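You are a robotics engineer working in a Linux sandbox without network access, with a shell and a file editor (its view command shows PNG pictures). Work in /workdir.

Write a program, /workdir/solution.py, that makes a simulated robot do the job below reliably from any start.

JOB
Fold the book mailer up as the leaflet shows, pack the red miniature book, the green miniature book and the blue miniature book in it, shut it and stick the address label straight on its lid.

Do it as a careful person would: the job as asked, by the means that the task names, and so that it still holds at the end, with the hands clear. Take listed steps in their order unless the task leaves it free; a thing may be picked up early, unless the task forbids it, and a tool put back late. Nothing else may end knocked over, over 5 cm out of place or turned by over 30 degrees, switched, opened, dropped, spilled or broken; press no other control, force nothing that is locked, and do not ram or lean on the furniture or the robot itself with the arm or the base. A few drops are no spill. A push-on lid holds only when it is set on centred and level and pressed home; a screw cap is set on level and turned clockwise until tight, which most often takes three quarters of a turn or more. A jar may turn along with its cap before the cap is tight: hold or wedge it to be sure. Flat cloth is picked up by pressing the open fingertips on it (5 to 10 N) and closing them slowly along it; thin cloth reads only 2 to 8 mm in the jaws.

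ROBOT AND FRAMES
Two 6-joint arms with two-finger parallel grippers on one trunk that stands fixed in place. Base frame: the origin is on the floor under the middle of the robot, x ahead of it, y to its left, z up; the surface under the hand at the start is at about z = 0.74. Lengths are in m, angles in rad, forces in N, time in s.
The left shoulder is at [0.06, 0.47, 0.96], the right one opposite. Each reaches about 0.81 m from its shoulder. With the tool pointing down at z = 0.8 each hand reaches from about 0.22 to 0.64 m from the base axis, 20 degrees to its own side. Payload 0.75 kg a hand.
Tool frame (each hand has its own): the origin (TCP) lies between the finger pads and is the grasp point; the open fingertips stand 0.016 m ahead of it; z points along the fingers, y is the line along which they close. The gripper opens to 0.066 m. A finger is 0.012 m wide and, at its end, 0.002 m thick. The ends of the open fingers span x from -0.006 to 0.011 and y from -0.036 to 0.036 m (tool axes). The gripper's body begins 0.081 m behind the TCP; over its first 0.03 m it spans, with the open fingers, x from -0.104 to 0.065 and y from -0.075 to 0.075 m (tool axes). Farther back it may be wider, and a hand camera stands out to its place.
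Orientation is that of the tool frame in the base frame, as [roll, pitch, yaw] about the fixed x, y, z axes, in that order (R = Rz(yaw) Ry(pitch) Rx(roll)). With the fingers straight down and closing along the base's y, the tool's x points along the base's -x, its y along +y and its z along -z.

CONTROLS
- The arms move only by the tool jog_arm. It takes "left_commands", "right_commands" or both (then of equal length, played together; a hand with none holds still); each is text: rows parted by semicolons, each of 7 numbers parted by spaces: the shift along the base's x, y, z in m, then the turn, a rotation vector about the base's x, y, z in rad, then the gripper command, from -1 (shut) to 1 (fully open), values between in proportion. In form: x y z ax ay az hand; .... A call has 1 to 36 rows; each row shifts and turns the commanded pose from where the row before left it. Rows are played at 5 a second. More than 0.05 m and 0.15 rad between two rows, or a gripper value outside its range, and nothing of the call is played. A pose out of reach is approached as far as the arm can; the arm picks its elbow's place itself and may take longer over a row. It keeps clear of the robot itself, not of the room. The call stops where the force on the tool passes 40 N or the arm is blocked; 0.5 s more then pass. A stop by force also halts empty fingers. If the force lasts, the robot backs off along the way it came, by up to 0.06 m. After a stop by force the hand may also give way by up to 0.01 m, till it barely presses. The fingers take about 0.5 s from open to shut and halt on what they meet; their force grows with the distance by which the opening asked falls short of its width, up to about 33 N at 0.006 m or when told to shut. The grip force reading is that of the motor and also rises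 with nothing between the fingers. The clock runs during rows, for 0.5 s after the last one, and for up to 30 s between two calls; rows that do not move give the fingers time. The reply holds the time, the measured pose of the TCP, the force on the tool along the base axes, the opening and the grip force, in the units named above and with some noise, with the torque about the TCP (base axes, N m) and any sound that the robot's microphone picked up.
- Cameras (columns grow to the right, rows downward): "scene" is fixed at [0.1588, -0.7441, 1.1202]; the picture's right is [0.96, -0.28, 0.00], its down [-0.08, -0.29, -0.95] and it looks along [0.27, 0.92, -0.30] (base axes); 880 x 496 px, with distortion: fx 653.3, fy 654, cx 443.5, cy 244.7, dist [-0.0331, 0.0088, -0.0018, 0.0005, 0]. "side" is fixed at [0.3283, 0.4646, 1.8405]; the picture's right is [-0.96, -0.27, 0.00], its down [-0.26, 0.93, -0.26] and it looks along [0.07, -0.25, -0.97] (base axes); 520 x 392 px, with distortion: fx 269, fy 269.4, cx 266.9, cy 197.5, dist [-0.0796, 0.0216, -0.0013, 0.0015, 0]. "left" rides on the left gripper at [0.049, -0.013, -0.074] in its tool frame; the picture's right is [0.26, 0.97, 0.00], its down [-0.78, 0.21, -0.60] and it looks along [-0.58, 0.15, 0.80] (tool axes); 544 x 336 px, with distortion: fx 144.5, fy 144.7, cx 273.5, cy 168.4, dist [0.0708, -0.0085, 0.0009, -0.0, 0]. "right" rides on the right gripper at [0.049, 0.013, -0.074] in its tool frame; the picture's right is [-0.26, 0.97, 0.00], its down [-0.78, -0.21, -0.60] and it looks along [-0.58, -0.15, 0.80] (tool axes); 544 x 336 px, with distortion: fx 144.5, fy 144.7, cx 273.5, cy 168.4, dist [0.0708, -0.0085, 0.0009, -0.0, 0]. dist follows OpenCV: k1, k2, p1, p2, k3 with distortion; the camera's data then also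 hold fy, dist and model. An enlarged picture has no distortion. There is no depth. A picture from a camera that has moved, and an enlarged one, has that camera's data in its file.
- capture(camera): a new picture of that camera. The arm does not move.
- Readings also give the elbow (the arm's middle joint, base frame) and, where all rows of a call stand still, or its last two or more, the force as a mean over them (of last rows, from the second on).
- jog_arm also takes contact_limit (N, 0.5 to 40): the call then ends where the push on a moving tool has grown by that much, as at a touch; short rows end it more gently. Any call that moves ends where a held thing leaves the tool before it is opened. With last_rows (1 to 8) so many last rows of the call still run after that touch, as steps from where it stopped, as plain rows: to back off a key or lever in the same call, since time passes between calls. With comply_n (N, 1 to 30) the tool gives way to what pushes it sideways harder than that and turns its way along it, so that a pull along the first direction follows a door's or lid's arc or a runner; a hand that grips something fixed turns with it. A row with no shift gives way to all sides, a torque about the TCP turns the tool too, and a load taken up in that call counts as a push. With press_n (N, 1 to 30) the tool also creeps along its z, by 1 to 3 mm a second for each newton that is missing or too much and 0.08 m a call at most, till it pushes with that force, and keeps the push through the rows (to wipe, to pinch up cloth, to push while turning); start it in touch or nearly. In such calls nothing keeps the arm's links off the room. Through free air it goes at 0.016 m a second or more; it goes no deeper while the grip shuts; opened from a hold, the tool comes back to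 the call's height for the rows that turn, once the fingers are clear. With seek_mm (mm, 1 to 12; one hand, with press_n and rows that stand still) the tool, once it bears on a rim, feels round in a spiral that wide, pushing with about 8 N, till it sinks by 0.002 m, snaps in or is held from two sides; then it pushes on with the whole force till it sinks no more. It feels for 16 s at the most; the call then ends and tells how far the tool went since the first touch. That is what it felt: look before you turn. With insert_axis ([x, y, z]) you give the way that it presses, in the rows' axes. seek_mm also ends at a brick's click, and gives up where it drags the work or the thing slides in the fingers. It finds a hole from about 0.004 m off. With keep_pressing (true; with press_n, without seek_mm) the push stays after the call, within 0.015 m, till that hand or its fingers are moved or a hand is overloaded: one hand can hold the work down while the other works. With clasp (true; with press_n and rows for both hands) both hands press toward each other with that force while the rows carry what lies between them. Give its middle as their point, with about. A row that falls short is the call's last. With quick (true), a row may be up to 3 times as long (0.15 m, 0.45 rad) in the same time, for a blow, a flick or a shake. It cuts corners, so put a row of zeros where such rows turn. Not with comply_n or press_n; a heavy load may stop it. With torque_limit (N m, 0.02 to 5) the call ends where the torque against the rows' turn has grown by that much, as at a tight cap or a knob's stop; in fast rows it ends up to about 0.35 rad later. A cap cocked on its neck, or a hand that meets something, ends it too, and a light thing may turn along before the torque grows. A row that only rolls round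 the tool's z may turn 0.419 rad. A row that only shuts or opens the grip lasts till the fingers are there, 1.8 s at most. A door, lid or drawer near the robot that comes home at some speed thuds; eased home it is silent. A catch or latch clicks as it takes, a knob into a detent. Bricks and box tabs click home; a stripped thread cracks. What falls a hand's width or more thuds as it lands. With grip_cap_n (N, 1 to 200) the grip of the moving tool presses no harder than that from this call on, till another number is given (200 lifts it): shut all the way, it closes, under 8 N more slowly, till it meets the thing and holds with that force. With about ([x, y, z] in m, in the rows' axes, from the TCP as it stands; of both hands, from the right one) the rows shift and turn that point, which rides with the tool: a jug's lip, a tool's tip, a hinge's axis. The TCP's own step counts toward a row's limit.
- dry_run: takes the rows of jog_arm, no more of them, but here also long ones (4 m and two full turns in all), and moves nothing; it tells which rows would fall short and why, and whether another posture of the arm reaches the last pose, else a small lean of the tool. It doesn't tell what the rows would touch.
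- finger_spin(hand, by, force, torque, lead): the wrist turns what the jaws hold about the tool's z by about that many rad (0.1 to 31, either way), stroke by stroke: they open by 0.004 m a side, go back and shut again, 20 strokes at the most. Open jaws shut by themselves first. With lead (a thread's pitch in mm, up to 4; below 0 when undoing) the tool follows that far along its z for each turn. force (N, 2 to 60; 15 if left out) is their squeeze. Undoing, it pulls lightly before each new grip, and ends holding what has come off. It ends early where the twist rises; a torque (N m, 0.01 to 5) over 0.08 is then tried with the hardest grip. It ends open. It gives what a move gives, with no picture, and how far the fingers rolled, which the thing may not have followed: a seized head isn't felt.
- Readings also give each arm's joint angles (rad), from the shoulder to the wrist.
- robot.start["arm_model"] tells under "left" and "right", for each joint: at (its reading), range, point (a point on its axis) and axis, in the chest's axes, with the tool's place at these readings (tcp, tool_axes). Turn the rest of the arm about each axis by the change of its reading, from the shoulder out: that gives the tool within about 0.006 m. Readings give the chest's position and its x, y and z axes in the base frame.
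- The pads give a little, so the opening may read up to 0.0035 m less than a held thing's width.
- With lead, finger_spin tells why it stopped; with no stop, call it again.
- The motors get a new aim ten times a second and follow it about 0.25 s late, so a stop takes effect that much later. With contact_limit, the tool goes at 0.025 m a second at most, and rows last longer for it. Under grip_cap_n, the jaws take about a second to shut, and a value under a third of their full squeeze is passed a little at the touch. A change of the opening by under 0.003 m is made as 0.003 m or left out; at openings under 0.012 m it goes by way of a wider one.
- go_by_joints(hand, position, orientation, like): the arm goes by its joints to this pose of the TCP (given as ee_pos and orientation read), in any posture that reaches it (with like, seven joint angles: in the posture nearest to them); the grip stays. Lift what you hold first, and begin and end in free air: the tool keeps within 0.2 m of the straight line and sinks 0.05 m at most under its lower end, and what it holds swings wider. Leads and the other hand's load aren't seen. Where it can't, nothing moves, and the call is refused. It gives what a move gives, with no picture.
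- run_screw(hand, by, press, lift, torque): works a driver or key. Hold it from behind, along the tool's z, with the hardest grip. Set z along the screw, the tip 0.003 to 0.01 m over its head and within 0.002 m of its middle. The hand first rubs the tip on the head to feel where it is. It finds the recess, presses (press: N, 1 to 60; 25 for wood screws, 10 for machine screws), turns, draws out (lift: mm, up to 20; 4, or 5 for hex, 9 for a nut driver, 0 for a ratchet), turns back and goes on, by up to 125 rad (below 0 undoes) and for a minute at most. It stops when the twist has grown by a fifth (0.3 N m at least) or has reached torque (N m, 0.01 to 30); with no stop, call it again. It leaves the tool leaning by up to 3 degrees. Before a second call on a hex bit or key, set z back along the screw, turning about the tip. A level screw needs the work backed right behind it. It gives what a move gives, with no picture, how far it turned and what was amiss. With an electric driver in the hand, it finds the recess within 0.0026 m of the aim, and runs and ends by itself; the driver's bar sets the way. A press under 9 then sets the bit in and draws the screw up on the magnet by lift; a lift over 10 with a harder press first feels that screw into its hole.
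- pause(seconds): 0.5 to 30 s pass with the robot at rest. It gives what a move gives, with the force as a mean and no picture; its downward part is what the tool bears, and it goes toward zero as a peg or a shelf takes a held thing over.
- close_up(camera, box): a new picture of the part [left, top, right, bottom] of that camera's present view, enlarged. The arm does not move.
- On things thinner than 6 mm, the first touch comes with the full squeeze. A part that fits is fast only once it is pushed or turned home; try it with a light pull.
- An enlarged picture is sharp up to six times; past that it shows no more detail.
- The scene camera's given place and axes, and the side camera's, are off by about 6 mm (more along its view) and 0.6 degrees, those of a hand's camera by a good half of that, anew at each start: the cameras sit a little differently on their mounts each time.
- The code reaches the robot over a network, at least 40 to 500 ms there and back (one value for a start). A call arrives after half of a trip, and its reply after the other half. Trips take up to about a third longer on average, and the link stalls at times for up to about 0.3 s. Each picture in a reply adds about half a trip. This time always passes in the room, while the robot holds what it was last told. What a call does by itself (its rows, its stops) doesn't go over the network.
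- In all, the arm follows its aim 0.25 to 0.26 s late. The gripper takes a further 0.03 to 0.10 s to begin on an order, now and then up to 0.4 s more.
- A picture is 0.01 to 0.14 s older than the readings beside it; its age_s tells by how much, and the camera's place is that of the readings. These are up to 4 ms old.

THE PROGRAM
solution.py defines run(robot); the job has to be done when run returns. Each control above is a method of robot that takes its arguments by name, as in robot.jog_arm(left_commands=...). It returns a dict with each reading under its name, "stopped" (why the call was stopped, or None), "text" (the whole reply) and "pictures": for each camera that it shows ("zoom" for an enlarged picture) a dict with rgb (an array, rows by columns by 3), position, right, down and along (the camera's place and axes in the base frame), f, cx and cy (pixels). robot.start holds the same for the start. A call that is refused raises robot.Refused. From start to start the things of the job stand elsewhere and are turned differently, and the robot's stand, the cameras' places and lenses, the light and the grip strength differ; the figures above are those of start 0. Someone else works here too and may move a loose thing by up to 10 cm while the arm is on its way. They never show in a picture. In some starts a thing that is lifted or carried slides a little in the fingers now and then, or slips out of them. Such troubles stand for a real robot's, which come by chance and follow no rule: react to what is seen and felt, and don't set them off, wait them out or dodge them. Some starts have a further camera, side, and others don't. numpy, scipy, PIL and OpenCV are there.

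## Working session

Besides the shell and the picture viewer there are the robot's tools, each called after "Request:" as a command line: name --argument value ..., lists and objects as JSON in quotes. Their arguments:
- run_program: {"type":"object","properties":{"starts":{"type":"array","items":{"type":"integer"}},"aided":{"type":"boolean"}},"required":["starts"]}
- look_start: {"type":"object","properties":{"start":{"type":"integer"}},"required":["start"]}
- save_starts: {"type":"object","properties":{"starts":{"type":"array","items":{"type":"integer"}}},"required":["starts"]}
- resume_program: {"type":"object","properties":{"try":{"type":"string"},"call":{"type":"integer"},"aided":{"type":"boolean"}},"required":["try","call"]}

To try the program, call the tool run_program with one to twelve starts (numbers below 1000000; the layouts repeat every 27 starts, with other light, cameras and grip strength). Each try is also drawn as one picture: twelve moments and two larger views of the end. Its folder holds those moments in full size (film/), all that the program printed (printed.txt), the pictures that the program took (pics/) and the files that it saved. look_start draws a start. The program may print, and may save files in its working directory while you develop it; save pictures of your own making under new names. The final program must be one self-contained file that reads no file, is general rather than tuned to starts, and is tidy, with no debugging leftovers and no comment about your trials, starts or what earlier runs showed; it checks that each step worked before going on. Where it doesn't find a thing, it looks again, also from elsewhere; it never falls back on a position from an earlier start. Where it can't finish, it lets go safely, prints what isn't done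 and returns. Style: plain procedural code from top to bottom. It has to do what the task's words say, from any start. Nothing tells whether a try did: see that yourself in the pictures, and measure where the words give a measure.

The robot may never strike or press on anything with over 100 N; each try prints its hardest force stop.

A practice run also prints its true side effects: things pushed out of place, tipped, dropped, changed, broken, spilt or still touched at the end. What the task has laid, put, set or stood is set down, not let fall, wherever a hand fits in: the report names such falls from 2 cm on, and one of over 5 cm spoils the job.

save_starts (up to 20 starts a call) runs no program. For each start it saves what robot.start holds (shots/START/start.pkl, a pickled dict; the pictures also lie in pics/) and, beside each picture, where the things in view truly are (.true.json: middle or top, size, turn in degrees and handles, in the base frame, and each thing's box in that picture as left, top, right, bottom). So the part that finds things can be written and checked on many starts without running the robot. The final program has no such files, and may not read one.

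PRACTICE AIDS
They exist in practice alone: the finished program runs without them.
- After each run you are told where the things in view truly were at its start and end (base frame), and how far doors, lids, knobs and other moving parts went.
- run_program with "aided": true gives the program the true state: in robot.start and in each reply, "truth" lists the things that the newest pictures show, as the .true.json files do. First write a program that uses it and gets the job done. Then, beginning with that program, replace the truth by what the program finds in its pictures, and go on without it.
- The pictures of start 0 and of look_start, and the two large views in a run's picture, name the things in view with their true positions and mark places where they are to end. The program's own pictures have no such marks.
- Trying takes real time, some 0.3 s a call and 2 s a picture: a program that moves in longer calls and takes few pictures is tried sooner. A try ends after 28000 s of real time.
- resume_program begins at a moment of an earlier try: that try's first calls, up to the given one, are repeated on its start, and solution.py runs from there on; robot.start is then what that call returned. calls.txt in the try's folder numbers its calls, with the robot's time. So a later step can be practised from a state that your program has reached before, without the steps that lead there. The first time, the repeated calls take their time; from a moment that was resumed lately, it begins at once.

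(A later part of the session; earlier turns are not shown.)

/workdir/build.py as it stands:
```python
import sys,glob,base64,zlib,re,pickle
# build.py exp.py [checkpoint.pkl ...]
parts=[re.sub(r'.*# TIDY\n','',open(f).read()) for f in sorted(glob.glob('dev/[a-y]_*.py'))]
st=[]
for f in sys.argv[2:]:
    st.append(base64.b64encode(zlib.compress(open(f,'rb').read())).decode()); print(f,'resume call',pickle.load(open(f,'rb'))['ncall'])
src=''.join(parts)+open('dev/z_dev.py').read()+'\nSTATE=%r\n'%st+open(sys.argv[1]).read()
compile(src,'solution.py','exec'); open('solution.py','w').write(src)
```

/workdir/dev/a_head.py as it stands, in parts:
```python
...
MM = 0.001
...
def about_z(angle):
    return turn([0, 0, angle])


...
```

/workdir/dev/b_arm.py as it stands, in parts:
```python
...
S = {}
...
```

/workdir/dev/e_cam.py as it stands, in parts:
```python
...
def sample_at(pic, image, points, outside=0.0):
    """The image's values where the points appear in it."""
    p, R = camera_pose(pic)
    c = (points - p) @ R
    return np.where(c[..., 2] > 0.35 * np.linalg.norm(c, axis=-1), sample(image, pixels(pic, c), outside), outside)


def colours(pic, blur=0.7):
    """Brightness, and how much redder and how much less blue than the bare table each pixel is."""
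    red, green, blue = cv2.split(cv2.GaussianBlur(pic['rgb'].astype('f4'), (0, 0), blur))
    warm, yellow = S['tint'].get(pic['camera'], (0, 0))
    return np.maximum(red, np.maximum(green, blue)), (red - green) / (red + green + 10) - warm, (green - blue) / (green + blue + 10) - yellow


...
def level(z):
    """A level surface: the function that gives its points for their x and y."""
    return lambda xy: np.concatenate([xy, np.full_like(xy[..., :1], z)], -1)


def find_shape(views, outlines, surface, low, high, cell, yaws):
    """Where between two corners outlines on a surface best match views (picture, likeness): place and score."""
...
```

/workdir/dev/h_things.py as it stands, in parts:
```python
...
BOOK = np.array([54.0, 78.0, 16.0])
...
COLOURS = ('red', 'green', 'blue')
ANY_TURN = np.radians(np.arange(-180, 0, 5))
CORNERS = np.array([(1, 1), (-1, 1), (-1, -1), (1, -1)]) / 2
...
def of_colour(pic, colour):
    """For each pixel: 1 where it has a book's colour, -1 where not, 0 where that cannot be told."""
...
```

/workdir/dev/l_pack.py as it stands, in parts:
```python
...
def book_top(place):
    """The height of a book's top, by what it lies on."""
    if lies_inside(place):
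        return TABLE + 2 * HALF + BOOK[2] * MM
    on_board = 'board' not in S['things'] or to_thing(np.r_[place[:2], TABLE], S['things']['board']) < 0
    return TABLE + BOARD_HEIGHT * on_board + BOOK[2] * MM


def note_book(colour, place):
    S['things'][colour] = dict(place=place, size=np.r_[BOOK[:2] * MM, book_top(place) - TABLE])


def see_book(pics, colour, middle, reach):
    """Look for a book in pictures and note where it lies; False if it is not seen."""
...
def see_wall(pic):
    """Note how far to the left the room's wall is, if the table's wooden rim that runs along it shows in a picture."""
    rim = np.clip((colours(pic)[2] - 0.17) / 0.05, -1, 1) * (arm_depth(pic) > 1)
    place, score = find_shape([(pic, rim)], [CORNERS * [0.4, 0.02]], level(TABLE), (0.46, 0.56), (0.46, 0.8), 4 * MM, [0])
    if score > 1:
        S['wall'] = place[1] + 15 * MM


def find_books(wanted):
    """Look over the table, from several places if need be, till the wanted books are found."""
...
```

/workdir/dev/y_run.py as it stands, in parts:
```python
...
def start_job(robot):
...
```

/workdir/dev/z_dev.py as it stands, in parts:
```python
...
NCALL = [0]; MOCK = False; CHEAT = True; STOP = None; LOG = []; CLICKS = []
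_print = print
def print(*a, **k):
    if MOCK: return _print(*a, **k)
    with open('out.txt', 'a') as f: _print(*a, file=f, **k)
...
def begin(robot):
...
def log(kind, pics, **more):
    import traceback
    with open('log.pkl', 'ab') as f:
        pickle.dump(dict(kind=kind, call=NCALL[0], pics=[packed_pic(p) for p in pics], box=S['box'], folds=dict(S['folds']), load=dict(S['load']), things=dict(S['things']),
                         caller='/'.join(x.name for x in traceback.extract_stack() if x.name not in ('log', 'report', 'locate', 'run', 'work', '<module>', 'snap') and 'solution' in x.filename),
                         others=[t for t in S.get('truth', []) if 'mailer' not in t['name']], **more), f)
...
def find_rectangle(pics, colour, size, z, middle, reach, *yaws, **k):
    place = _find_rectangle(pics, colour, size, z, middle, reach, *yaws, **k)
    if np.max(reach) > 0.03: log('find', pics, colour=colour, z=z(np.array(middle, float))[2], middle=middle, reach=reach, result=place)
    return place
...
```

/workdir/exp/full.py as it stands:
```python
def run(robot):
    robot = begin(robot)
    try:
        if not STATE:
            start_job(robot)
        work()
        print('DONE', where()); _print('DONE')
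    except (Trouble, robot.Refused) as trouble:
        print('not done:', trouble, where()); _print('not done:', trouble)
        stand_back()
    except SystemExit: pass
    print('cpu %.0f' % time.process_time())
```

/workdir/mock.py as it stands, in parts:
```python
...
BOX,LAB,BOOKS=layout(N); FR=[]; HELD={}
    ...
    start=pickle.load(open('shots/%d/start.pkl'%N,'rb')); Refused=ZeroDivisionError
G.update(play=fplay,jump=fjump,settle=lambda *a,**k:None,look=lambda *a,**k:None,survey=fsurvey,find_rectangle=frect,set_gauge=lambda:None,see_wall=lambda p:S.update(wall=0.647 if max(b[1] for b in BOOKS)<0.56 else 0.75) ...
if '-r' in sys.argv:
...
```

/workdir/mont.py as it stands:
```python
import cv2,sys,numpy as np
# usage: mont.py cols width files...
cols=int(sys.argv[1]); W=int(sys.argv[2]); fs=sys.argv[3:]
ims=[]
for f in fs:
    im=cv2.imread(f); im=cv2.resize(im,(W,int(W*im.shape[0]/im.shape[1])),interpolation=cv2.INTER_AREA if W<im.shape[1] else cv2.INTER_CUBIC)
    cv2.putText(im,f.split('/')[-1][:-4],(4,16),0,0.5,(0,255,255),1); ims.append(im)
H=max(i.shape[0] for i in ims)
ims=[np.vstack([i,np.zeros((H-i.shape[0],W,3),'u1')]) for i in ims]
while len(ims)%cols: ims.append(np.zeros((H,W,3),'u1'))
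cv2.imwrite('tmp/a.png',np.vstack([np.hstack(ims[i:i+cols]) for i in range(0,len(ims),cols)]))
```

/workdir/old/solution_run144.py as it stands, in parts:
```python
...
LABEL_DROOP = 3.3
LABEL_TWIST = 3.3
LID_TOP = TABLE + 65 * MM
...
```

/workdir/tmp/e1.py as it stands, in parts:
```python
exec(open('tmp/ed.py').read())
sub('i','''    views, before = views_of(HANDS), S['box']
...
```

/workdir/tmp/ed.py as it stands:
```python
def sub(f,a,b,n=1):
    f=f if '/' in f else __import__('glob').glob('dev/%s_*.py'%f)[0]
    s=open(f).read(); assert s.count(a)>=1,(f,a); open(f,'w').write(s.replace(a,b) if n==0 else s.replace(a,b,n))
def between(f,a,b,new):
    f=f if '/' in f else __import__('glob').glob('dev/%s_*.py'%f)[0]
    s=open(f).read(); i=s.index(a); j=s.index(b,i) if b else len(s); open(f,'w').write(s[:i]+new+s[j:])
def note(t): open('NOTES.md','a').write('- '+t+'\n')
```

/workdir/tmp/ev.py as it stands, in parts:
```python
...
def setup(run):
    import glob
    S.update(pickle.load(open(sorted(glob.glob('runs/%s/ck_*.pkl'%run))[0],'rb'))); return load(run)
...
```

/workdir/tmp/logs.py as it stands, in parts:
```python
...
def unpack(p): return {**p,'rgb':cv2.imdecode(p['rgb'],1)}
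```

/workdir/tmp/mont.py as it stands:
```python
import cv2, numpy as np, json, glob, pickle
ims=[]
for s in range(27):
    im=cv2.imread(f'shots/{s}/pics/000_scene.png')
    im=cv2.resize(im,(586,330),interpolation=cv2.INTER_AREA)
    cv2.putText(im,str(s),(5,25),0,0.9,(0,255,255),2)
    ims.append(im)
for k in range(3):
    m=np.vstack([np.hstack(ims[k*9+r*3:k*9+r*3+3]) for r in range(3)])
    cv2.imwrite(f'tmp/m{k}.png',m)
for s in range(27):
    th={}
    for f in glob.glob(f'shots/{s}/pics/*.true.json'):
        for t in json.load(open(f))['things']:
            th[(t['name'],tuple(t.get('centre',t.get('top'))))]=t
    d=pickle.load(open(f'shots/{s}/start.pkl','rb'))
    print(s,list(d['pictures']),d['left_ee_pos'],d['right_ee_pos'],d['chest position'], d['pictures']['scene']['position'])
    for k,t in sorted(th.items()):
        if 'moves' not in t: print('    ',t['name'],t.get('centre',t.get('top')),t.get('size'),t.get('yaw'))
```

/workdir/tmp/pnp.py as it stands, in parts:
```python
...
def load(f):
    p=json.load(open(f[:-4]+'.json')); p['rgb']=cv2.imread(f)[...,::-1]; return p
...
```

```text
stick the label on
done: the mailer is folded, packed, shut and labelled

start 195: the program ran to its end; ended at 1141 s after 526 calls; force stops 0; side effects: none; picture: runs/144_start195/film.png
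truly, at the start (base frame, m): book mailer middle [0.322, 0.104, 0.741], turned -83.0 degrees; miniature book middle [0.261, 0.534, 0.76], turned -87.0 degrees; book mailer inside top [0.326, 0.105, 0.743], turned -83.0 degrees; miniature book middle [0.368, 0.546, 0.76], turned -84.0 degrees; miniature book middle [0.476, 0.558, 0.76], turned -81.0 degrees; address label middle [0.261, -0.261, 0.815], turned -61.0 degrees; book mailer front wall middle [0.24, 0.094, 0.741], turned to 0.0 degrees (shut 90.0, open 0.0); book mailer right front ear middle [0.257, -0.028, 0.741], turned to -0.0 degrees (shut 90.0, open 0.0); book mailer right outer wall middle [0.339, -0.03, 0.741], turned to -0.0 degrees (shut 90.0, open 0.0); book mailer right wall top middle [0.344, -0.064, 0.741], turned to -0.0 degrees (shut 90.0, open 0.0); book mailer back wall middle [0.405, 0.115, 0.741], turned to -0.0 degrees (shut 90.0, open 0.0); book mailer right back ear middle [0.419, -0.007, 0.741], turned to 0.0 degrees (shut 90.0, open 0.0); book mailer right inner wall middle [0.348, -0.098, 0.741], turned to -0.0 degrees (shut 90.0, open 0.0); book board middle [0.368, 0.546, 0.746], turned -84.0 degrees; book mailer left front ear middle [0.226, 0.215, 0.741], turned to -0.0 degrees (shut 90.0, open 0.0); book mailer left outer wall middle [0.305, 0.238, 0.741], turned to -0.0 degrees (shut 90.0, open 0.0)
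truly, at the end (base frame, m): book mailer middle [0.367, 0.095, 0.741], turned -91.0 degrees; miniature book middle [0.261, 0.534, 0.76], turned -87.0 degrees; book mailer inside top [0.371, 0.095, 0.743], turned -91.0 degrees; miniature book middle [0.368, 0.546, 0.76], turned -84.0 degrees; miniature book middle [0.476, 0.558, 0.76], turned -81.0 degrees; address label middle [0.261, -0.261, 0.815], turned -61.0 degrees; book mailer left lid wing middle [0.431, 0.208, 0.854], turned to -15.4 degrees (shut 90.0, open 0.0); book mailer right lid wing middle [0.424, -0.021, 0.854], turned to -10.9 degrees (shut 90.0, open 0.0); book mailer left wall top middle [0.369, 0.195, 0.805], turned to 84.2 degrees (shut 90.0, open 0.0); book mailer right wall top middle [0.365, -0.005, 0.804], turned to 92.7 degrees (shut 90.0, open 0.0); book mailer left outer wall middle [0.369, 0.198, 0.773], turned to 89.6 degrees (shut 90.0, open 0.0); book mailer left front ear middle [0.34, 0.196, 0.772], turned to 89.5 degrees (shut 90.0, open 0.0); book mailer left inner wall middle [0.369, 0.191, 0.775], turned to 95.1 degrees (shut 90.0, open 0.0); book mailer right outer wall middle [0.365, -0.009, 0.773], turned to 89.6 degrees (shut 90.0, open 0.0); book mailer right front ear middle [0.336, -0.004, 0.772], turned to 89.5 degrees (shut 90.0, open 0.0); book mailer left back ear middle [0.398, 0.194, 0.771], turned to 89.5 degrees (shut 90.0, open 0.0)
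truly, parts that move: book mailer front wall turns from 90 (shut) to 0 (open) degrees: 0 at the start, 0 to 160.7 on the way, 89.3 at the end; book mailer right front ear turns from 90 (shut) to 0 (open) degrees: -0 at the start, -76.7 to 172 on the way, 89.5 at the end; book mailer right outer wall turns from 90 (shut) to 0 (open) degrees: -0 at the start, -0.5 to 90.5 on the way, 89.6 at the end; book mailer right wall top turns from 90 (shut) to 0 (open) degrees: -0 at the start, -0.4 to 98.9 on the way, 92.7 at the end; book mailer back wall turns from 90 (shut) to 0 (open) degrees: -0 at the start, -0 to 92.4 on the way, 90.4 at the end; book mailer right back ear turns from 90 (shut) to 0 (open) degrees: 0 at the start, -62.4 to 172 on the way, 89.5 at the end; book mailer right inner wall turns from 90 (shut) to 0 (open) degrees: -0 at the start, -0 to 119.5 on the way, 86.6 at the end; book mailer left front ear turns from 90 (shut) to 0 (open) degrees: -0 at the start, -76.7 to 172 on the way, 89.5 at the end
raise the back wall
raise the front wall
fold the left back ear in
fold the left front ear in
raise the left wall
roll the left wall in
bend the right wing back
fold the right back ear in
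fold the right front ear in
raise the right wall
roll the right wall in
pack the red book
trying to pack the red book: the red book cannot be made out
pack the red book
trying to pack the red book: the red book cannot be made out
pack the red book
trying to pack the red book: the red book cannot be made out
pack the red book
trying to pack the red book: the red book cannot be made out
pack the red book
trying to pack the red book: the red book cannot be made out
giving up: could not pack the red book
not done: pack the red book, pack the green book, pack the blue book, shut the lid, stick the label on

start 196: the program ran to its end; ended at 1179 s after 620 calls; force stops 0; side effects: none; picture: runs/144_start196/film.png
truly, at the start (base frame, m): book mailer middle [0.335, 0.048, 0.741], turned -74.0 degrees; miniature book middle [0.496, 0.317, 0.76], turned -25.0 degrees; book mailer inside top [0.339, 0.05, 0.743], turned -74.0 degrees; miniature book middle [0.536, 0.417, 0.76], turned -22.0 degrees; miniature book middle [0.576, 0.517, 0.76], turned -19.0 degrees; address label middle [0.381, -0.276, 0.815], turned -99.0 degrees; book mailer front wall middle [0.256, 0.025, 0.741], turned to 0.0 degrees (shut 90.0, open 0.0); book mailer right front ear middle [0.291, -0.092, 0.741], turned to -0.0 degrees (shut 90.0, open 0.0); book mailer right outer wall middle [0.373, -0.081, 0.741], turned to -0.0 degrees (shut 90.0, open 0.0); book mailer back wall middle [0.415, 0.072, 0.741], turned to -0.0 degrees (shut 90.0, open 0.0); book mailer right wall top middle [0.383, -0.115, 0.741], turned to -0.0 degrees (shut 90.0, open 0.0); book mailer left front ear middle [0.223, 0.143, 0.741], turned to -0.0 degrees (shut 90.0, open 0.0); book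 mailer right back ear middle [0.448, -0.047, 0.741], turned to 0.0 degrees (shut 90.0, open 0.0); book mailer left outer wall middle [0.298, 0.178, 0.741], turned to -0.0 degrees (shut 90.0, open 0.0); book mailer right inner wall middle [0.392, -0.147, 0.741], turned to -0.0 degrees (shut 90.0, open 0.0); book mailer left back ear middle [0.38, 0.189, 0.741], turned to 0.0 degrees (shut 90.0, open 0.0)
truly, at the end (base frame, m): book mailer middle [0.366, 0.095, 0.741], turned -90.0 degrees; miniature book middle [0.367, 0.04, 0.751], turned 93.0 degrees; book mailer inside top [0.37, 0.095, 0.743], turned -90.0 degrees; miniature book middle [0.365, 0.152, 0.751], turned 91.0 degrees; miniature book middle [0.364, 0.095, 0.751], turned 91.0 degrees; address label middle [0.366, 0.087, 0.804], turned -90.0 degrees; book mailer left wall top middle [0.365, 0.195, 0.805], turned to 88.1 degrees (shut 90.0, open 0.0); book mailer right wall top middle [0.367, -0.006, 0.804], turned to 94.7 degrees (shut 90.0, open 0.0); book mailer left outer wall middle [0.365, 0.198, 0.773], turned to 89.6 degrees (shut 90.0, open 0.0); book mailer left lid wing middle [0.367, 0.186, 0.779], turned to 90.2 degrees (shut 90.0, open 0.0); book mailer left front ear middle [0.336, 0.194, 0.772], turned to 89.4 degrees (shut 90.0, open 0.0); book mailer right outer wall middle [0.367, -0.009, 0.773], turned to 89.6 degrees (shut 90.0, open 0.0); book mailer left inner wall middle [0.365, 0.191, 0.774], turned to 91.2 degrees (shut 90.0, open 0.0); book mailer right lid wing middle [0.368, 0.002, 0.779], turned to 89.0 degrees (shut 90.0, open 0.0); book mailer right front ear middle [0.337, -0.006, 0.772], turned to 89.5 degrees (shut 90.0, open 0.0); book mailer right inner wall middle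 [0.367, -0.002, 0.773], turned to 84.6 degrees (shut 90.0, open 0.0)
truly, parts that move: book mailer front wall turns from 90 (shut) to 0 (open) degrees: 0 at the start, 0 to 160.3 on the way, 89.2 at the end; book mailer right front ear turns from 90 (shut) to 0 (open) degrees: -0 at the start, -75.1 to 172 on the way, 89.5 at the end; book mailer right outer wall turns from 90 (shut) to 0 (open) degrees: -0 at the start, -0.2 to 90.5 on the way, 89.6 at the end; book mailer back wall turns from 90 (shut) to 0 (open) degrees: -0 at the start, -0 to 92.5 on the way, 91.2 at the end; book mailer right wall top turns from 90 (shut) to 0 (open) degrees: -0 at the start, -0.4 to 98.8 on the way, 94.7 at the end; book mailer left front ear turns from 90 (shut) to 0 (open) degrees: -0 at the start, -75.1 to 172 on the way, 89.4 at the end; book mailer right back ear turns from 90 (shut) to 0 (open) degrees: 0 at the start, -64.1 to 172 on the way, 89.5 at the end; book mailer left outer wall turns from 90 (shut) to 0 (open) degrees: -0 at the start, -0 to 90.7 on the way, 89.6 at the end
raise the back wall
raise the front wall
fold the left back ear in
fold the left front ear in
raise the left wall
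roll the left wall in
bend the right wing back
fold the right back ear in
fold the right front ear in
raise the right wall
roll the right wall in
pack the red book
pack the green book
pack the blue book
fold the left wing in
fold the right wing in
shut the lid
stick the label on
done: the mailer is folded, packed, shut and labelled
```

```bash
cd /workdir && python3 - <<'E'
exec(open('tmp/ed.py').read())
sub('n',"LABEL_TWIST = 3.3","LABEL_TWIST = 2.2")
note('run144 (tidy UNAIDED 185-196; old/solution_run144.py, old/dev144): 11/12, no stops; 195 gave up: red book (x=.26, near base) cannot be made out. label yaw mean +1.6 -> twist 2.2')
E
sed -n 1,135p dev/l_pack.py; ls runs/144_start195/pics | grep png | tail -70 | tr '\n' ' '
```

```text
# ---------------------------------------------------------------- packing the books

PACKING_LEAN = 18
SLOTS = {'red': 59, 'green': -59, 'blue': 0}
BOOK_VIEWS = [(0.36, 0.44, 8), (0.48, 0.46, 20), (0.30, 0.50, 0), (0.42, 0.28, 20)]


def comfortable(hand, p, R):
    """Whether a tool pose lies well within the arm's reach, clear of the mailer, the room's wall and the robot itself."""
    middles, wrist = p + HAND_BALLS[:, :3] @ R.T, p - 0.2 * R[:, 2] - S['model'][hand]['point'][1]
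    gaps = np.min([to_thing(middles, ROBOT_STAND), to_card(middles), S['wall'] - middles[:, 1]], 0) - HAND_BALLS[:, 3]
    if gaps.min() < 11 * MM or np.linalg.norm(wrist) > 0.585 or np.linalg.norm(wrist + 0.09 * UP) < 0.155:
        return False
    try:
        q = posture(hand, p, R)
    except Trouble:
        return False
    return q[4] > 0.2 and abs(q[5]) < 2.98


def lies_inside(place):
    return to_thing(np.r_[place[:2], TABLE], dict(place=S['box'], size=np.array([0.17, 0.07, 0.01]))) < 0


def across_mailer(place):
    """A place's u and v on the mailer, in mm."""
    return (place - S['box'])[:2] @ about_z(S['box'][2])[:2, :2] / MM


def book_top(place):
    """The height of a book's top, by what it lies on."""
    if lies_inside(place):
        return TABLE + 2 * HALF + BOOK[2] * MM
    on_board = 'board' not in S['things'] or to_thing(np.r_[place[:2], TABLE], S['things']['board']) < 0
    return TABLE + BOARD_HEIGHT * on_board + BOOK[2] * MM


def note_book(colour, place):
    S['things'][colour] = dict(place=place, size=np.r_[BOOK[:2] * MM, book_top(place) - TABLE])


def see_book(pics, colour, middle, reach):
    """Look for a book in pictures and note where it lies; False if it is not seen."""
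    place = middle
    for within in (reach, 0.02):
        place = find_rectangle(pics, colour, BOOK[:2], level(book_top(place)), place[:2], within)
        if place is None:
            return False
    note_book(colour, place)
    return True


def see_wall(pic):
    """Note how far to the left the room's wall is, if the table's wooden rim that runs along it shows in a picture."""
    rim = np.clip((colours(pic)[2] - 0.17) / 0.05, -1, 1) * (arm_depth(pic) > 1)
    place, score = find_shape([(pic, rim)], [CORNERS * [0.4, 0.02]], level(TABLE), (0.46, 0.56), (0.46, 0.8), 4 * MM, [0])
    if score > 1:
        S['wall'] = place[1] + 15 * MM


def find_books(wanted):
    """Look over the table, from several places if need be, till the wanted books are found."""
    pics = []
    for hand, (x, y, lean) in [('left', view) for view in BOOK_VIEWS] + [('right', (0.36, -0.1, 15)), ('left', (0.3, 0.12, 0))]:
        if hand == 'right' or y < 0.2:
            park(OTHER[hand])
        go({hand: (np.array([x, y, 1.0]), pointing(0, lean), OPEN)})
        pics.append(look(hand))
        see_wall(pics[-1])
        if len(pics) > 1:
            wanted = [colour for colour in wanted if not see_book(pics, colour, np.array([0.48, 0.25]), np.array([0.32, 0.5]))]
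        if not wanted:
            return
    raise Trouble('the %s book was not found' % wanted[0])


def note_board():
    """The board that the books lie on in a row."""
    middles = np.array([S['things'][colour]['place'][:2] for colour in COLOURS])
    along = np.linalg.svd(middles - middles.mean(0))[2][0]
    S['things']['board'] = dict(place=np.r_[middles.mean(0), np.arctan2(along[1], along[0])], size=np.array([0.32, 0.12, BOARD_HEIGHT]))


def book_grip(top, yaw):
    """A hand and its tool's axes across a book, as near as the arm allows to those that it is packed with."""
    ways = [(abs(lean - PACKING_LEAN) + 1.2 * abs(skew) + 2 * abs(tilt), end, lean, skew, tilt) for end in (90, -90)
            for lean in (18, 24, 12, 6, 0) for skew in (0, 5, -5, 10, -10) for tilt in (0, 5, -5)]
    for hand in HANDS:
        for _, end, lean, skew, tilt in sorted(ways):
            azimuth = np.degrees(yaw) + end + skew
            R = turn(about_z(np.radians(azimuth))[:, 0] * np.radians(tilt)) @ pointing(azimuth, lean, 180)
            if all(comfortable(hand, top + height * MM * UP - R @ TIP, R) for height in (-10, 60)):
                return hand, R
    raise Trouble('a book is out of reach')


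def take_book(colour, depth):
    """Pick a book up across its width, with the fingertips so many mm below its top; returns the hand."""
    def at(height, gap=OPEN):
        return top + height * MM * UP - R @ TIP, R, gap, FREE

    seen_by = None
    for _ in range(6):
        place = S['things'][colour]['place']
        top = np.r_[place[:2], book_top(place)]
        hand, R = book_grip(top, place[2])
        if hand == seen_by and np.linalg.norm(aimed(hand)[0] - at(60)[0]) + 0.05 * np.linalg.norm(turn_of(R @ aimed(hand)[1].T)) < 20 * MM:
            break
        park(*[other for other in HANDS if other != hand])
        go({hand: at(60)})
        seen_by = hand if see_book([look(hand)], colour, place, 0.13) else find_books([colour])
    else:
        raise Trouble('the %s book cannot be made out' % colour)
    del S['things'][colour]
    move(hand, at(8), speed=0.1)
    settle([hand])
    move(hand, at(-depth), speed=0.04)
    settle([hand], tries=1)
    limit_grip(hand, 22)
    S['held'][hand] = at(-depth, 0)
    move(hand, *[at(-depth, 0)] * 5, at(15, 0), speed=0.05)
    move(hand, at(45, 0), speed=0.15)
    S['load'][hand] = np.array([[*(R.T @ (about_z(place[2]) @ [x, y, depth - 8]) + TIP / MM), 13] for x in (-17, 17) for y in (-29, 0, 29)]) * MM
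    check_book(hand)
    return hand


def check_book(hand):
    print('   grip %.1f' % jaws(hand))  # DEV
    if not 45 < jaws(hand) < 59:
        del S['held'][hand]
        raise Trouble('the book is not in the hand')

428_left.png 431_left.png 436_zoom.png 437_zoom.png 439_left.png 441_left.png 443_left.png 445_left.png 449_left.png 451_left.png 453_left.png 455_left.png 457_left.png 459_left.png 461_left.png 463_left.png 465_left.png 467_left.png 473_zoom.png 474_zoom.png 476_left.png 478_left.png 480_left.png 482_left.png 484_left.png 486_left.png 488_left.png 490_left.png 493_left.png 495_left.png 497_left.png 499_left.png 504_zoom.png 505_zoom.png 507_left.png 509_left.png 511_left.png 513_left.png 515_left.png 518_left.png 520_left.png 522_left.png 524_left.png 526_left.png 528_left.png 530_left.png 532_left.png 534_left.png 536_left.png 538_left.png 543_zoom.png 545_zoom.png 547_left.png 549_left.png 551_left.png 553_left.png 555_left.png 557_left.png 559_left.png 561_left.png 563_left.png 565_left.png 567_left.png 569_left.png 571_left.png 574_left.png 576_left.png 578_left.png 583_zoom.png 584_zoom.png 
```

```bash
cd /workdir && python3 mont.py 3 420 $(for n in 439 441 443 445 449 451; do echo runs/144_start195/pics/${n}_left.png; done); for n in 439 441 443 445 449 451; do python3 -c "
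import json;d=json.load(open('runs/144_start195/pics/${n}_left.json'));print($n,d['position'],d['along'])"; done; grep -n "ROBOT_STAND =" dev/*.py
```

```text
439 [0.6343, 0.6208, 0.9215] [-0.2793, 0.0947, -0.9555]
441 [0.3008, 0.4249, 1.0679] [0.7174, 0.1143, -0.6873]
443 [0.4101, 0.4464, 1.0519] [0.8393, 0.1191, -0.5305]
445 [0.4969, 0.6155, 0.9257] [0.3014, -0.2359, -0.9238]
449 [0.6308, 0.6193, 0.9178] [-0.2923, 0.0831, -0.9527]
451 [0.3022, 0.4252, 1.0684] [0.7184, 0.1133, -0.6865]
dev/d_way.py:8:ROBOT_STAND = dict(place=np.array([-0.13, 0.0, 0.0]), size=np.array([0.6, 1.6, 0.09]))
```

View /workdir/tmp/a.png

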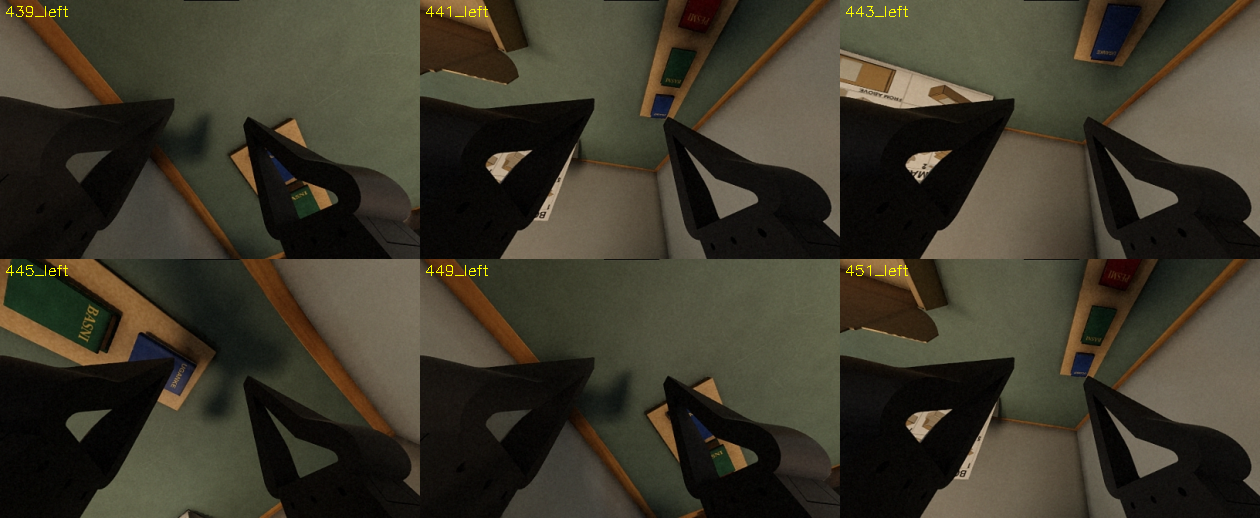

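```bash
cd /workdir && cat > tmp/red1.py <<'E'
import sys; sys.argv,A=sys.argv[:1],sys.argv[1:]
__name__='x'; exec(open('/workdir/tmp/ev.py').read())
import glob
data=[]
for d in sorted(glob.glob('runs/1*_start*/log.pkl')):
    run=d.split('/')[1]
    if run[:3] not in ('102','104','109','116','118','126','135') or not glob.glob('runs/%s/ck_*.pkl'%run): continue
    L=setup(run)
    F=[e for e in L if e['kind']=='find' and e['colour']!='white']
    data.append((run,pickle.load(open(sorted(glob.glob('runs/%s/ck_*.pkl'%run))[0],'rb')),F))
pickle.dump(data,open('tmp/bookfinds.pkl','wb'))
rows={}
for run,ck,F in data:
    S.update(ck)
    for e in F:
        if e['colour']!='red' or e['result'] is None: continue
        S.update(box=e['box'],folds=e['folds'],load=e['load'],things=e['things']); pic=unpack(e['pics'][0]); place=e['result']
        spots=level(e['z'])(np.stack(np.meshgrid(*np.linspace(-0.4,0.4,20)*BOOK[:2,None]*MM),-1)@about_z(place[2])[:2,:2].T+place[:2])
        b,w,y=[sample_at(pic,c,spots) for c in colours(pic)]; m=w>0.45
        if m.sum()<50: continue
        rows.setdefault(e['caller'].split('/')[-3],[]).append((np.median(b[m]),np.median(w[m]),np.median(y[m]),np.percentile(y[m],90)))
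        b,w,y=colours(pic); m=(w>0.36)&(y>0.2)&(b>30)
        if m.sum()>300: rows.setdefault('rim',[]).append((np.median(b[m]),np.percentile(w[m],90),np.median(y[m]),np.percentile(y[m],10)))
for k,v in rows.items(): print(k,len(v),np.percentile(v,[0,10,50,90,100],axis=0).round(2).tolist())
S['tint']={}
for n in (441,445,449):
    pic=dict(rgb=cv2.imread('runs/144_start195/pics/%d_left.png'%n)[...,::-1].copy(),camera='left'); b,w,y=colours(pic)
    for name,(u,v) in {441:dict(table=(200,60),red=(358,15),rim=(420,135),rim2=(500,70),board=(325,60)),445:dict(table=(250,60),rim=(440,100),rim2=(400,30)),449:dict(table=(300,60),rim=(100,70),rim2=(60,20))}[n].items(): print(n,name,*['%.2f'%np.median(c[v-2:v+3,u-2:u+3]) for c in (b,w,y)])
E
python3 build.py exp/full.py; timeout 570 python3 tmp/red1.py
```

```text
find_books 58 [[52.16, 0.59, -0.11, -0.01], [94.82, 0.7, -0.07, 0.1], [124.7, 0.73, -0.05, 0.15], [154.2, 0.76, 0.0, 0.17], [176.15, 0.77, 0.12, 0.19]]
take_book 54 [[32.71, 0.66, -0.14, -0.04], [40.44, 0.71, -0.12, -0.01], [56.7, 0.74, -0.09, 0.03], [126.29, 0.75, -0.05, 0.08], [145.72, 0.76, -0.03, 0.1]]
seat_book 162 [[85.58, 0.67, -0.06, 0.0], [102.54, 0.71, -0.06, 0.04], [124.22, 0.73, -0.05, 0.07], [149.35, 0.75, -0.03, 0.11], [198.37, 0.77, -0.0, 0.14]]
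tuck_book 82 [[97.8, 0.67, -0.06, -0.0], [105.85, 0.71, -0.06, 0.05], [124.37, 0.73, -0.04, 0.07], [147.15, 0.74, -0.03, 0.11], [189.87, 0.75, -0.01, 0.15]]
rim 2 [[92.26, 0.65, 0.24, 0.21], [92.88, 0.65, 0.24, 0.21], [95.37, 0.65, 0.24, 0.21], [97.85, 0.66, 0.25, 0.21], [98.47, 0.66, 0.25, 0.21]]
441 table 92.05 0.00 0.12
441 red 40.94 0.70 -0.03
441 rim 107.35 0.05 0.10
441 rim2 105.75 0.04 0.08
441 board 86.45 0.17 0.25
445 table 27.16 -0.06 0.08
445 rim 98.76 0.06 0.11
445 rim2 98.88 0.05 0.10
449 table 78.32 0.00 0.13
449 rim 103.37 0.24 0.37
449 rim2 86.59 0.19 0.32
```

```bash
cd /workdir && cat > tmp/red2.py <<'E'
import sys; sys.argv,A=sys.argv[:1],sys.argv[1:]
__name__='x'; exec(open('/workdir/tmp/ev.py').read())
data=pickle.load(open('tmp/bookfinds.pkl','rb'))
rows={}
for run,ck,F in data:
    S.update(ck)
    for e in F:
        kind=e['caller'].split('/')[-3]
        if e['result'] is None: print(run,e['call'],kind,e['colour'],None,len(e['pics'])); continue
        S.update(box=e['box'],folds=e['folds'],load=e['load'],things=e['things']); pics=[unpack(p) for p in e['pics']]; place=e['result']
        spots=level(e['z'])(np.stack(np.meshgrid(*np.linspace(-0.4,0.4,9)*BOOK[:2,None]*MM),-1)@about_z(place[2])[:2,:2].T+place[:2])
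        f=np.mean(np.max([sample_at(p,of_colour(p,e['colour']),spots) for p in pics],0)>0.2)
        rows.setdefault(kind+' '+e['colour'],[]).append((round(float(f),2),run,e['call']))
for k,v in rows.items(): print(k,len(v),sorted(v)[:3],np.median([x[0] for x in v]))
E
timeout 570 python3 tmp/red2.py; sed -n 183,235p dev/l_pack.py
```

```text
126_start168 32 find_books red None 2
find_books red 59 [(1.0, '102_start54', 33), (1.0, '102_start54', 372), (1.0, '102_start56', 33)] 1.0
find_books green 58 [(0.64, '126_start165', 32), (0.65, '102_start57', 33), (0.72, '102_start58', 33)] 0.96
find_books blue 59 [(0.85, '135_start179', 33), (0.86, '126_start152', 32), (0.88, '116_start137', 32)] 1.0
take_book red 54 [(1.0, '102_start54', 351), (1.0, '102_start54', 374), (1.0, '102_start56', 335)] 1.0
seat_book red 162 [(0.88, '135_start179', 389), (0.99, '102_start58', 358), (0.99, '135_start179', 397)] 1.0
take_book green 55 [(0.91, '126_start162', 373), (0.98, '102_start57', 370), (0.98, '102_start57', 372)] 1.0
seat_book green 136 [(0.62, '116_start129', 443), (0.63, '102_start58', 403), (0.63, '102_start58', 446)] 0.98
take_book blue 54 [(0.94, '102_start58', 416), (0.94, '118_start161', 400), (0.94, '126_start164', 405)] 1.0
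pack_book blue 51 [(0.28, '126_start170', 444), (0.4, '118_start161', 423), (0.46, '109_start80', 434)] 0.8
tuck_book red 82 [(1.0, '109_start79', 432), (1.0, '109_start79', 441), (1.0, '109_start80', 438)] 1.0
tuck_book green 75 [(0.62, '116_start129', 488), (0.68, '116_start129', 498), (0.75, '109_start83', 481)] 0.98
    follow(hand, on_book, 0, by + 1, speed=0.02)
    unload(hand)


def look_in(hand, colour, u):
    """Look down into the mailer for a book near u: its u and v in mm, and how far it reaches to either side."""
    move(hand, in_mailer(hand, u / 3, 85, S['grip'][hand] / MM), in_mailer(hand, u / 3, 100, 66, v=-22), speed=0.15)
    locate(untouched=True)
    o, B = box_frame()
    pics, top = [look(hand)], level(book_top(S['box']))
    place = find_rectangle(pics, colour, BOOK[:2], top, (o + u * MM * B[:, 0])[:2], 0.04, S['box'][2] + np.radians(np.arange(-24, 25, 4)))
    if place is None:
        place = find_rectangle(pics, colour, BOOK[:2], top, o[:2], 0.08, ANY_TURN)
    if place is None or not lies_inside(place):
        raise Trouble('the %s book is not in the mailer' % colour)
    u, v = across_mailer(place)
    skew = place[2] - S['box'][2]
    print('   book', colour, np.round([u, v, (np.degrees(skew) + 90) % 180 - 90], 1), true_books())  # DEV
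    return u, v, np.abs([np.cos(skew), np.sin(skew)]) @ BOOK[:2] / 2


def seat_book(hand, colour, u):
    """Bring a book to its end of the floor; returns the u of its inner edge."""
    side, aim = np.sign(SLOTS[colour]), abs(SLOTS[colour])
    for attempt in range(4):
        u, v, half = look_in(hand, colour, u)
        short = min(abs(SLOTS[colour]), 89 - half) - side * u
        if attempt == 3 or half > 38 or short < 2.5:
            return u - side * half
        aim += 0.8 * short * (short < 14)
        push_book(hand, u, side * aim, v)
        u = SLOTS[colour]


def tuck_book(hand, colour):
    """Draw an end book up to the middle one, out of the way of the lid's wing."""
    u = SLOTS[colour]
    for _ in range(3):
        u, v, half = look_in(hand, colour, u)
        if abs(u) + half < 85:
            return
        draw_book(hand, u, abs(u) + half - 83, v)


def pack_book(colour):
    """Lay a book on the mailer's floor: the first two are pushed to the ends, the last goes between them."""
    slot = SLOTS[colour]
    if colour not in S['things']:
        find_books([colour])
    hand, inside = 'left', lies_inside(S['things'][colour]['place'])
    if inside:
        u = across_mailer(S['things'].pop(colour)['place'])[0]
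    else:
```

```bash
cd /workdir && cat > tmp/red3.py <<'E'
import sys; sys.argv,A=sys.argv[:1],sys.argv[1:]
__name__='x'; exec(open('/workdir/tmp/ev.py').read())
data=pickle.load(open('tmp/bookfinds.pkl','rb'))
rows={}
for run,ck,F in data:
    S.update(ck)
    for e in F:
        kind=e['caller'].split('/')[-3]
        if kind not in ('find_books','take_book'): continue
        S.update(box=e['box'],folds=e['folds'],load=e['load'],things=e['things']); pics=[unpack(p) for p in e['pics']]
        views=[(p,np.maximum(of_colour(p,e['colour']),0)) for p in pics]
        place,score=find_shape(views,[CORNERS*BOOK[:2]*MM],level(e['z']),e['middle'][:2]-e['reach'],e['middle'][:2]+e['reach'],3*MM,ANY_TURN)
        if e['result'] is None: print(run,e['call'],kind,e['colour'],None,score,place*1000); continue
        d=np.linalg.norm((place-e['result'])[:2])*1000
        if d>8: print(run,e['call'],kind,e['colour'],round(score,2),round(d))
        rows.setdefault(kind+' '+e['colour'],[]).append((round(float(score),2),run,e['call']))
for k,v in rows.items(): print(k,len(v),sorted(v)[:3],np.median([x[0] for x in v]))
E
timeout 570 python3 tmp/red3.py
```

```text
102_start57 33 find_books green 0.38 10
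116_start136 32 find_books green 0.41 9
118_start136 32 find_books green 0.4 13
118_start152 32 find_books green 0.62 14
126_start165 32 find_books green 0.36 13
126_start168 32 find_books red None 0.40689635276794434 [  280.   527. -2618.]
find_books red 59 [(0.77, '109_start79', 33), (0.79, '126_start165', 32), (0.8, '104_start93', 33)] 1.39
find_books green 58 [(0.36, '126_start165', 32), (0.38, '102_start57', 33), (0.4, '118_start136', 32)] 0.755
find_books blue 59 [(0.48, '118_start156', 32), (0.49, '135_start178', 33), (0.5, '116_start129', 32)] 1.12
take_book red 54 [(0.78, '109_start79', 329), (0.79, '109_start81', 347), (0.79, '118_start136', 364)] 0.82
take_book green 55 [(0.5, '102_start57', 370), (0.5, '126_start165', 376), (0.52, '109_start80', 373)] 0.61
take_book blue 54 [(0.59, '102_start58', 416), (0.59, '126_start165', 422), (0.6, '126_start165', 444)] 0.72
```

```bash
cd /workdir && python3 - <<'E'
exec(open('tmp/ed.py').read())
between('l','def see_book(','def see_wall(','''def see_book(pics, colour, middle, reach):
    """Look for a book in pictures and note where it lies; False if it is not seen."""
    patches = [(pic, np.maximum(of_colour(pic, colour), 0)) for pic in pics]
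    place, score = find_shape(patches, [CORNERS * BOOK[:2] * MM], level(book_top(middle)), middle[:2] - reach, middle[:2] + reach, 3 * MM, ANY_TURN)
    place = find_rectangle(pics, colour, BOOK[:2], level(book_top(place)), place[:2], 0.02) if score > 0.2 else None
    if place is not None:
        note_book(colour, place)
    return place is not None


''')
sub('l','def find_books(wanted):\n    """Look over the table, from several places if need be, till the wanted books are found."""','def find_books(wanted, looks=2):\n    """Look over the table from so many places, and from more if need be, till the wanted books are found."""')
sub('l','if len(pics) > 1:','if len(pics) >= looks:')
sub('l','else find_books([colour])','else find_books([colour], 3)')
note('see_book: coarse stage on positive likeness only (uniform -1 scored .58/view = false hit); re-search with 3 views. exp/t_find.py checks finding only')
E
cat exp/full.py; grep -n "^def begin" -A22 dev/z_dev.py; grep -n "^def mapped" -A4 dev/z_dev.py
cat > exp/t_find.py <<'E'
def run(robot):
    robot = begin(robot)
    import builtins
    builtins.print({k: (np.round(v['place'][:2], 3).tolist(), round(np.degrees(v['place'][2]))) for k, v in S['things'].items() if k not in ('feeder', 'board')}, round(S['wall'], 3), NCALL[0])
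E
python3 build.py exp/full.py && python3 mock.py 3 | tail -3
```

```text
def run(robot):
    robot = begin(robot)
    try:
        if not STATE:
            start_job(robot)
        work()
        print('DONE', where()); _print('DONE')
    except (Trouble, robot.Refused) as trouble:
        print('not done:', trouble, where()); _print('not done:', trouble)
        stand_back()
    except SystemExit: pass
    print('cpu %.0f' % time.process_time())
43:def begin(robot):
44-    robot = Counted(robot)
45-    if STATE:
46-        states = [pickle.loads(zlib.decompress(base64.b64decode(x))) for x in STATE]
47-        def off(d):
48-            if robot.start.get('pictures'): return min(abs(p['cx'] - l['cx']) + abs(p['f'] - l['f']) for p in robot.start['pictures'].values() for l in d['lens'].values())
49-            return np.linalg.norm(d['read']['left'][0] - robot.start['left_ee_pos']) + np.linalg.norm(d['read']['right'][0] - robot.start['right_ee_pos'])
50-        S.update(min(states, key=off) if len(states) > 1 else states[0]); S['robot'] = robot; NCALL[0] = S['ncall']; unslim(); S.setdefault('swept', set(PANELS)); S['pressed'].setdefault('lid', 0); S['pressed'].setdefault('back', 1); S.setdefault('wall', 0.647); S.setdefault('doubted', NOWHERE)
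51-        S['reply'] = robot.start
52-        if 'left_finger_gap' not in robot.start: S['reply'] = {h + '_finger_gap': S['grip'][h] for h in HANDS}; S['reply']['clock'] = 0
53-    return robot
54-def announce(name, n):
55-    print('>> %s%s [%d, %ds]' % (name, '' if n == 1 else ' #%d' % n, NCALL[0], S['reply'].get('clock', 0)), where())
56-    if not MOCK: checkpoint('%03d' % NCALL[0])
57-    if STOP and STOP(name, n): raise SystemExit
58-def where(): return '%d,%d,%d %s' % (*(S['box'] * [1000, 1000, 57.296]).round(), short({k: v for k, v in S['folds'].items() if not (k.split()[0] in HANDS and wall_closed(k.split()[0]) and 'wing' not in k)}))
59-def short(f): return ' '.join('%s%.0f' % (abbr(k), v) for k, v in sorted(f.items()) if abs(v) > 4)
60-LOCAL = {'front': (0, -82.9), 'back': (0, 83.1), 'lid': (0, 164.5), 'base': (0, 0), 'tuck': (0, 242)}
61-for _n, _s in SIDE.items(): LOCAL.update({_n + ' outer': (135 * _s, 0), _n + ' top': (169.8 * _s, 0), _n + ' inner': (203.9 * _s, 0), _n + ' wing': (115.4 * _s, 164.3), _n + ' front ear': (122.5 * _s, -81.6), _n + ' back ear': (122.5 * _s, 81.6)})
62-def pname(t): return t['name'][12:].replace(' wall top', ' top').replace(' wall', '').replace('lid wing', 'wing').replace(' flap', '') or 'base'
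63-def mapped(c):
64-    a, b = S['gauge']; return box_frame(a)[0] + about_z(a[2] - b[2]) @ (np.array(c) - box_frame(b)[0])
65-def true_state():
63:def mapped(c):
64-    a, b = S['gauge']; return box_frame(a)[0] + about_z(a[2] - b[2]) @ (np.array(c) - box_frame(b)[0])
65-def true_state():
66-    T = list({t['name']: t for t in S.get('truth', []) if t['name'].startswith('book mailer') and 'centre' in t and pname(t) in LOCAL}.values())
67-    f = dict(S['folds']); f.update({pname(t): t['now'] for t in T if 'now' in t})
time 7.2Traceback (most recent call last):
  File "solution.py", line 1895, in find_books
    wanted = [colour for colour in wanted if not see_book(pics, colour, np.array([0.48, 0.25]), np.array([0.32, 0.5]))]
                                                 ~~~~~~~~^^^^^^^^^^^^^^^^^^^^^^^^^^^^^^^^^^^^^^^^^^^^^^^^^^^^^^^^^^^^^
  File "solution.py", line 1869, in see_book
    patches = [(pic, np.maximum(of_colour(pic, colour), 0)) for pic in pics]
                                ~~~~~~~~~^^^^^^^^^^^^^
  File "solution.py", line 1152, in of_colour
    bright, warm, yellow = colours(pic)
                           ~~~~~~~^^^^^
  File "solution.py", line 679, in colours
    red, green, blue = cv2.split(cv2.GaussianBlur(pic['rgb'].astype('f4'), (0, 0), blur))
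                                                  ~~~^^^^^^^
TypeError: 'NoneType' object is not subscriptable
```

```bash
cd /workdir && python3 - <<'E'
exec(open('tmp/ed.py').read())
sub('./mock.py',"G.update(play=fplay,","G.update(of_colour=lambda p,c:COLOURS.index(c),find_shape=lambda v,*a:(BOOKS[int(v[0][1])],1.0),play=fplay,")
sub('exp/t_find.py',"    import builtins\n    builtins.print(","    start_job(robot)\n    _print(")
E
python3 build.py exp/full.py && python3 mock.py 3 | tail -3; python3 build.py exp/t_find.py
```

```text
DONE
cpu 41
time 844.3999999999995
```

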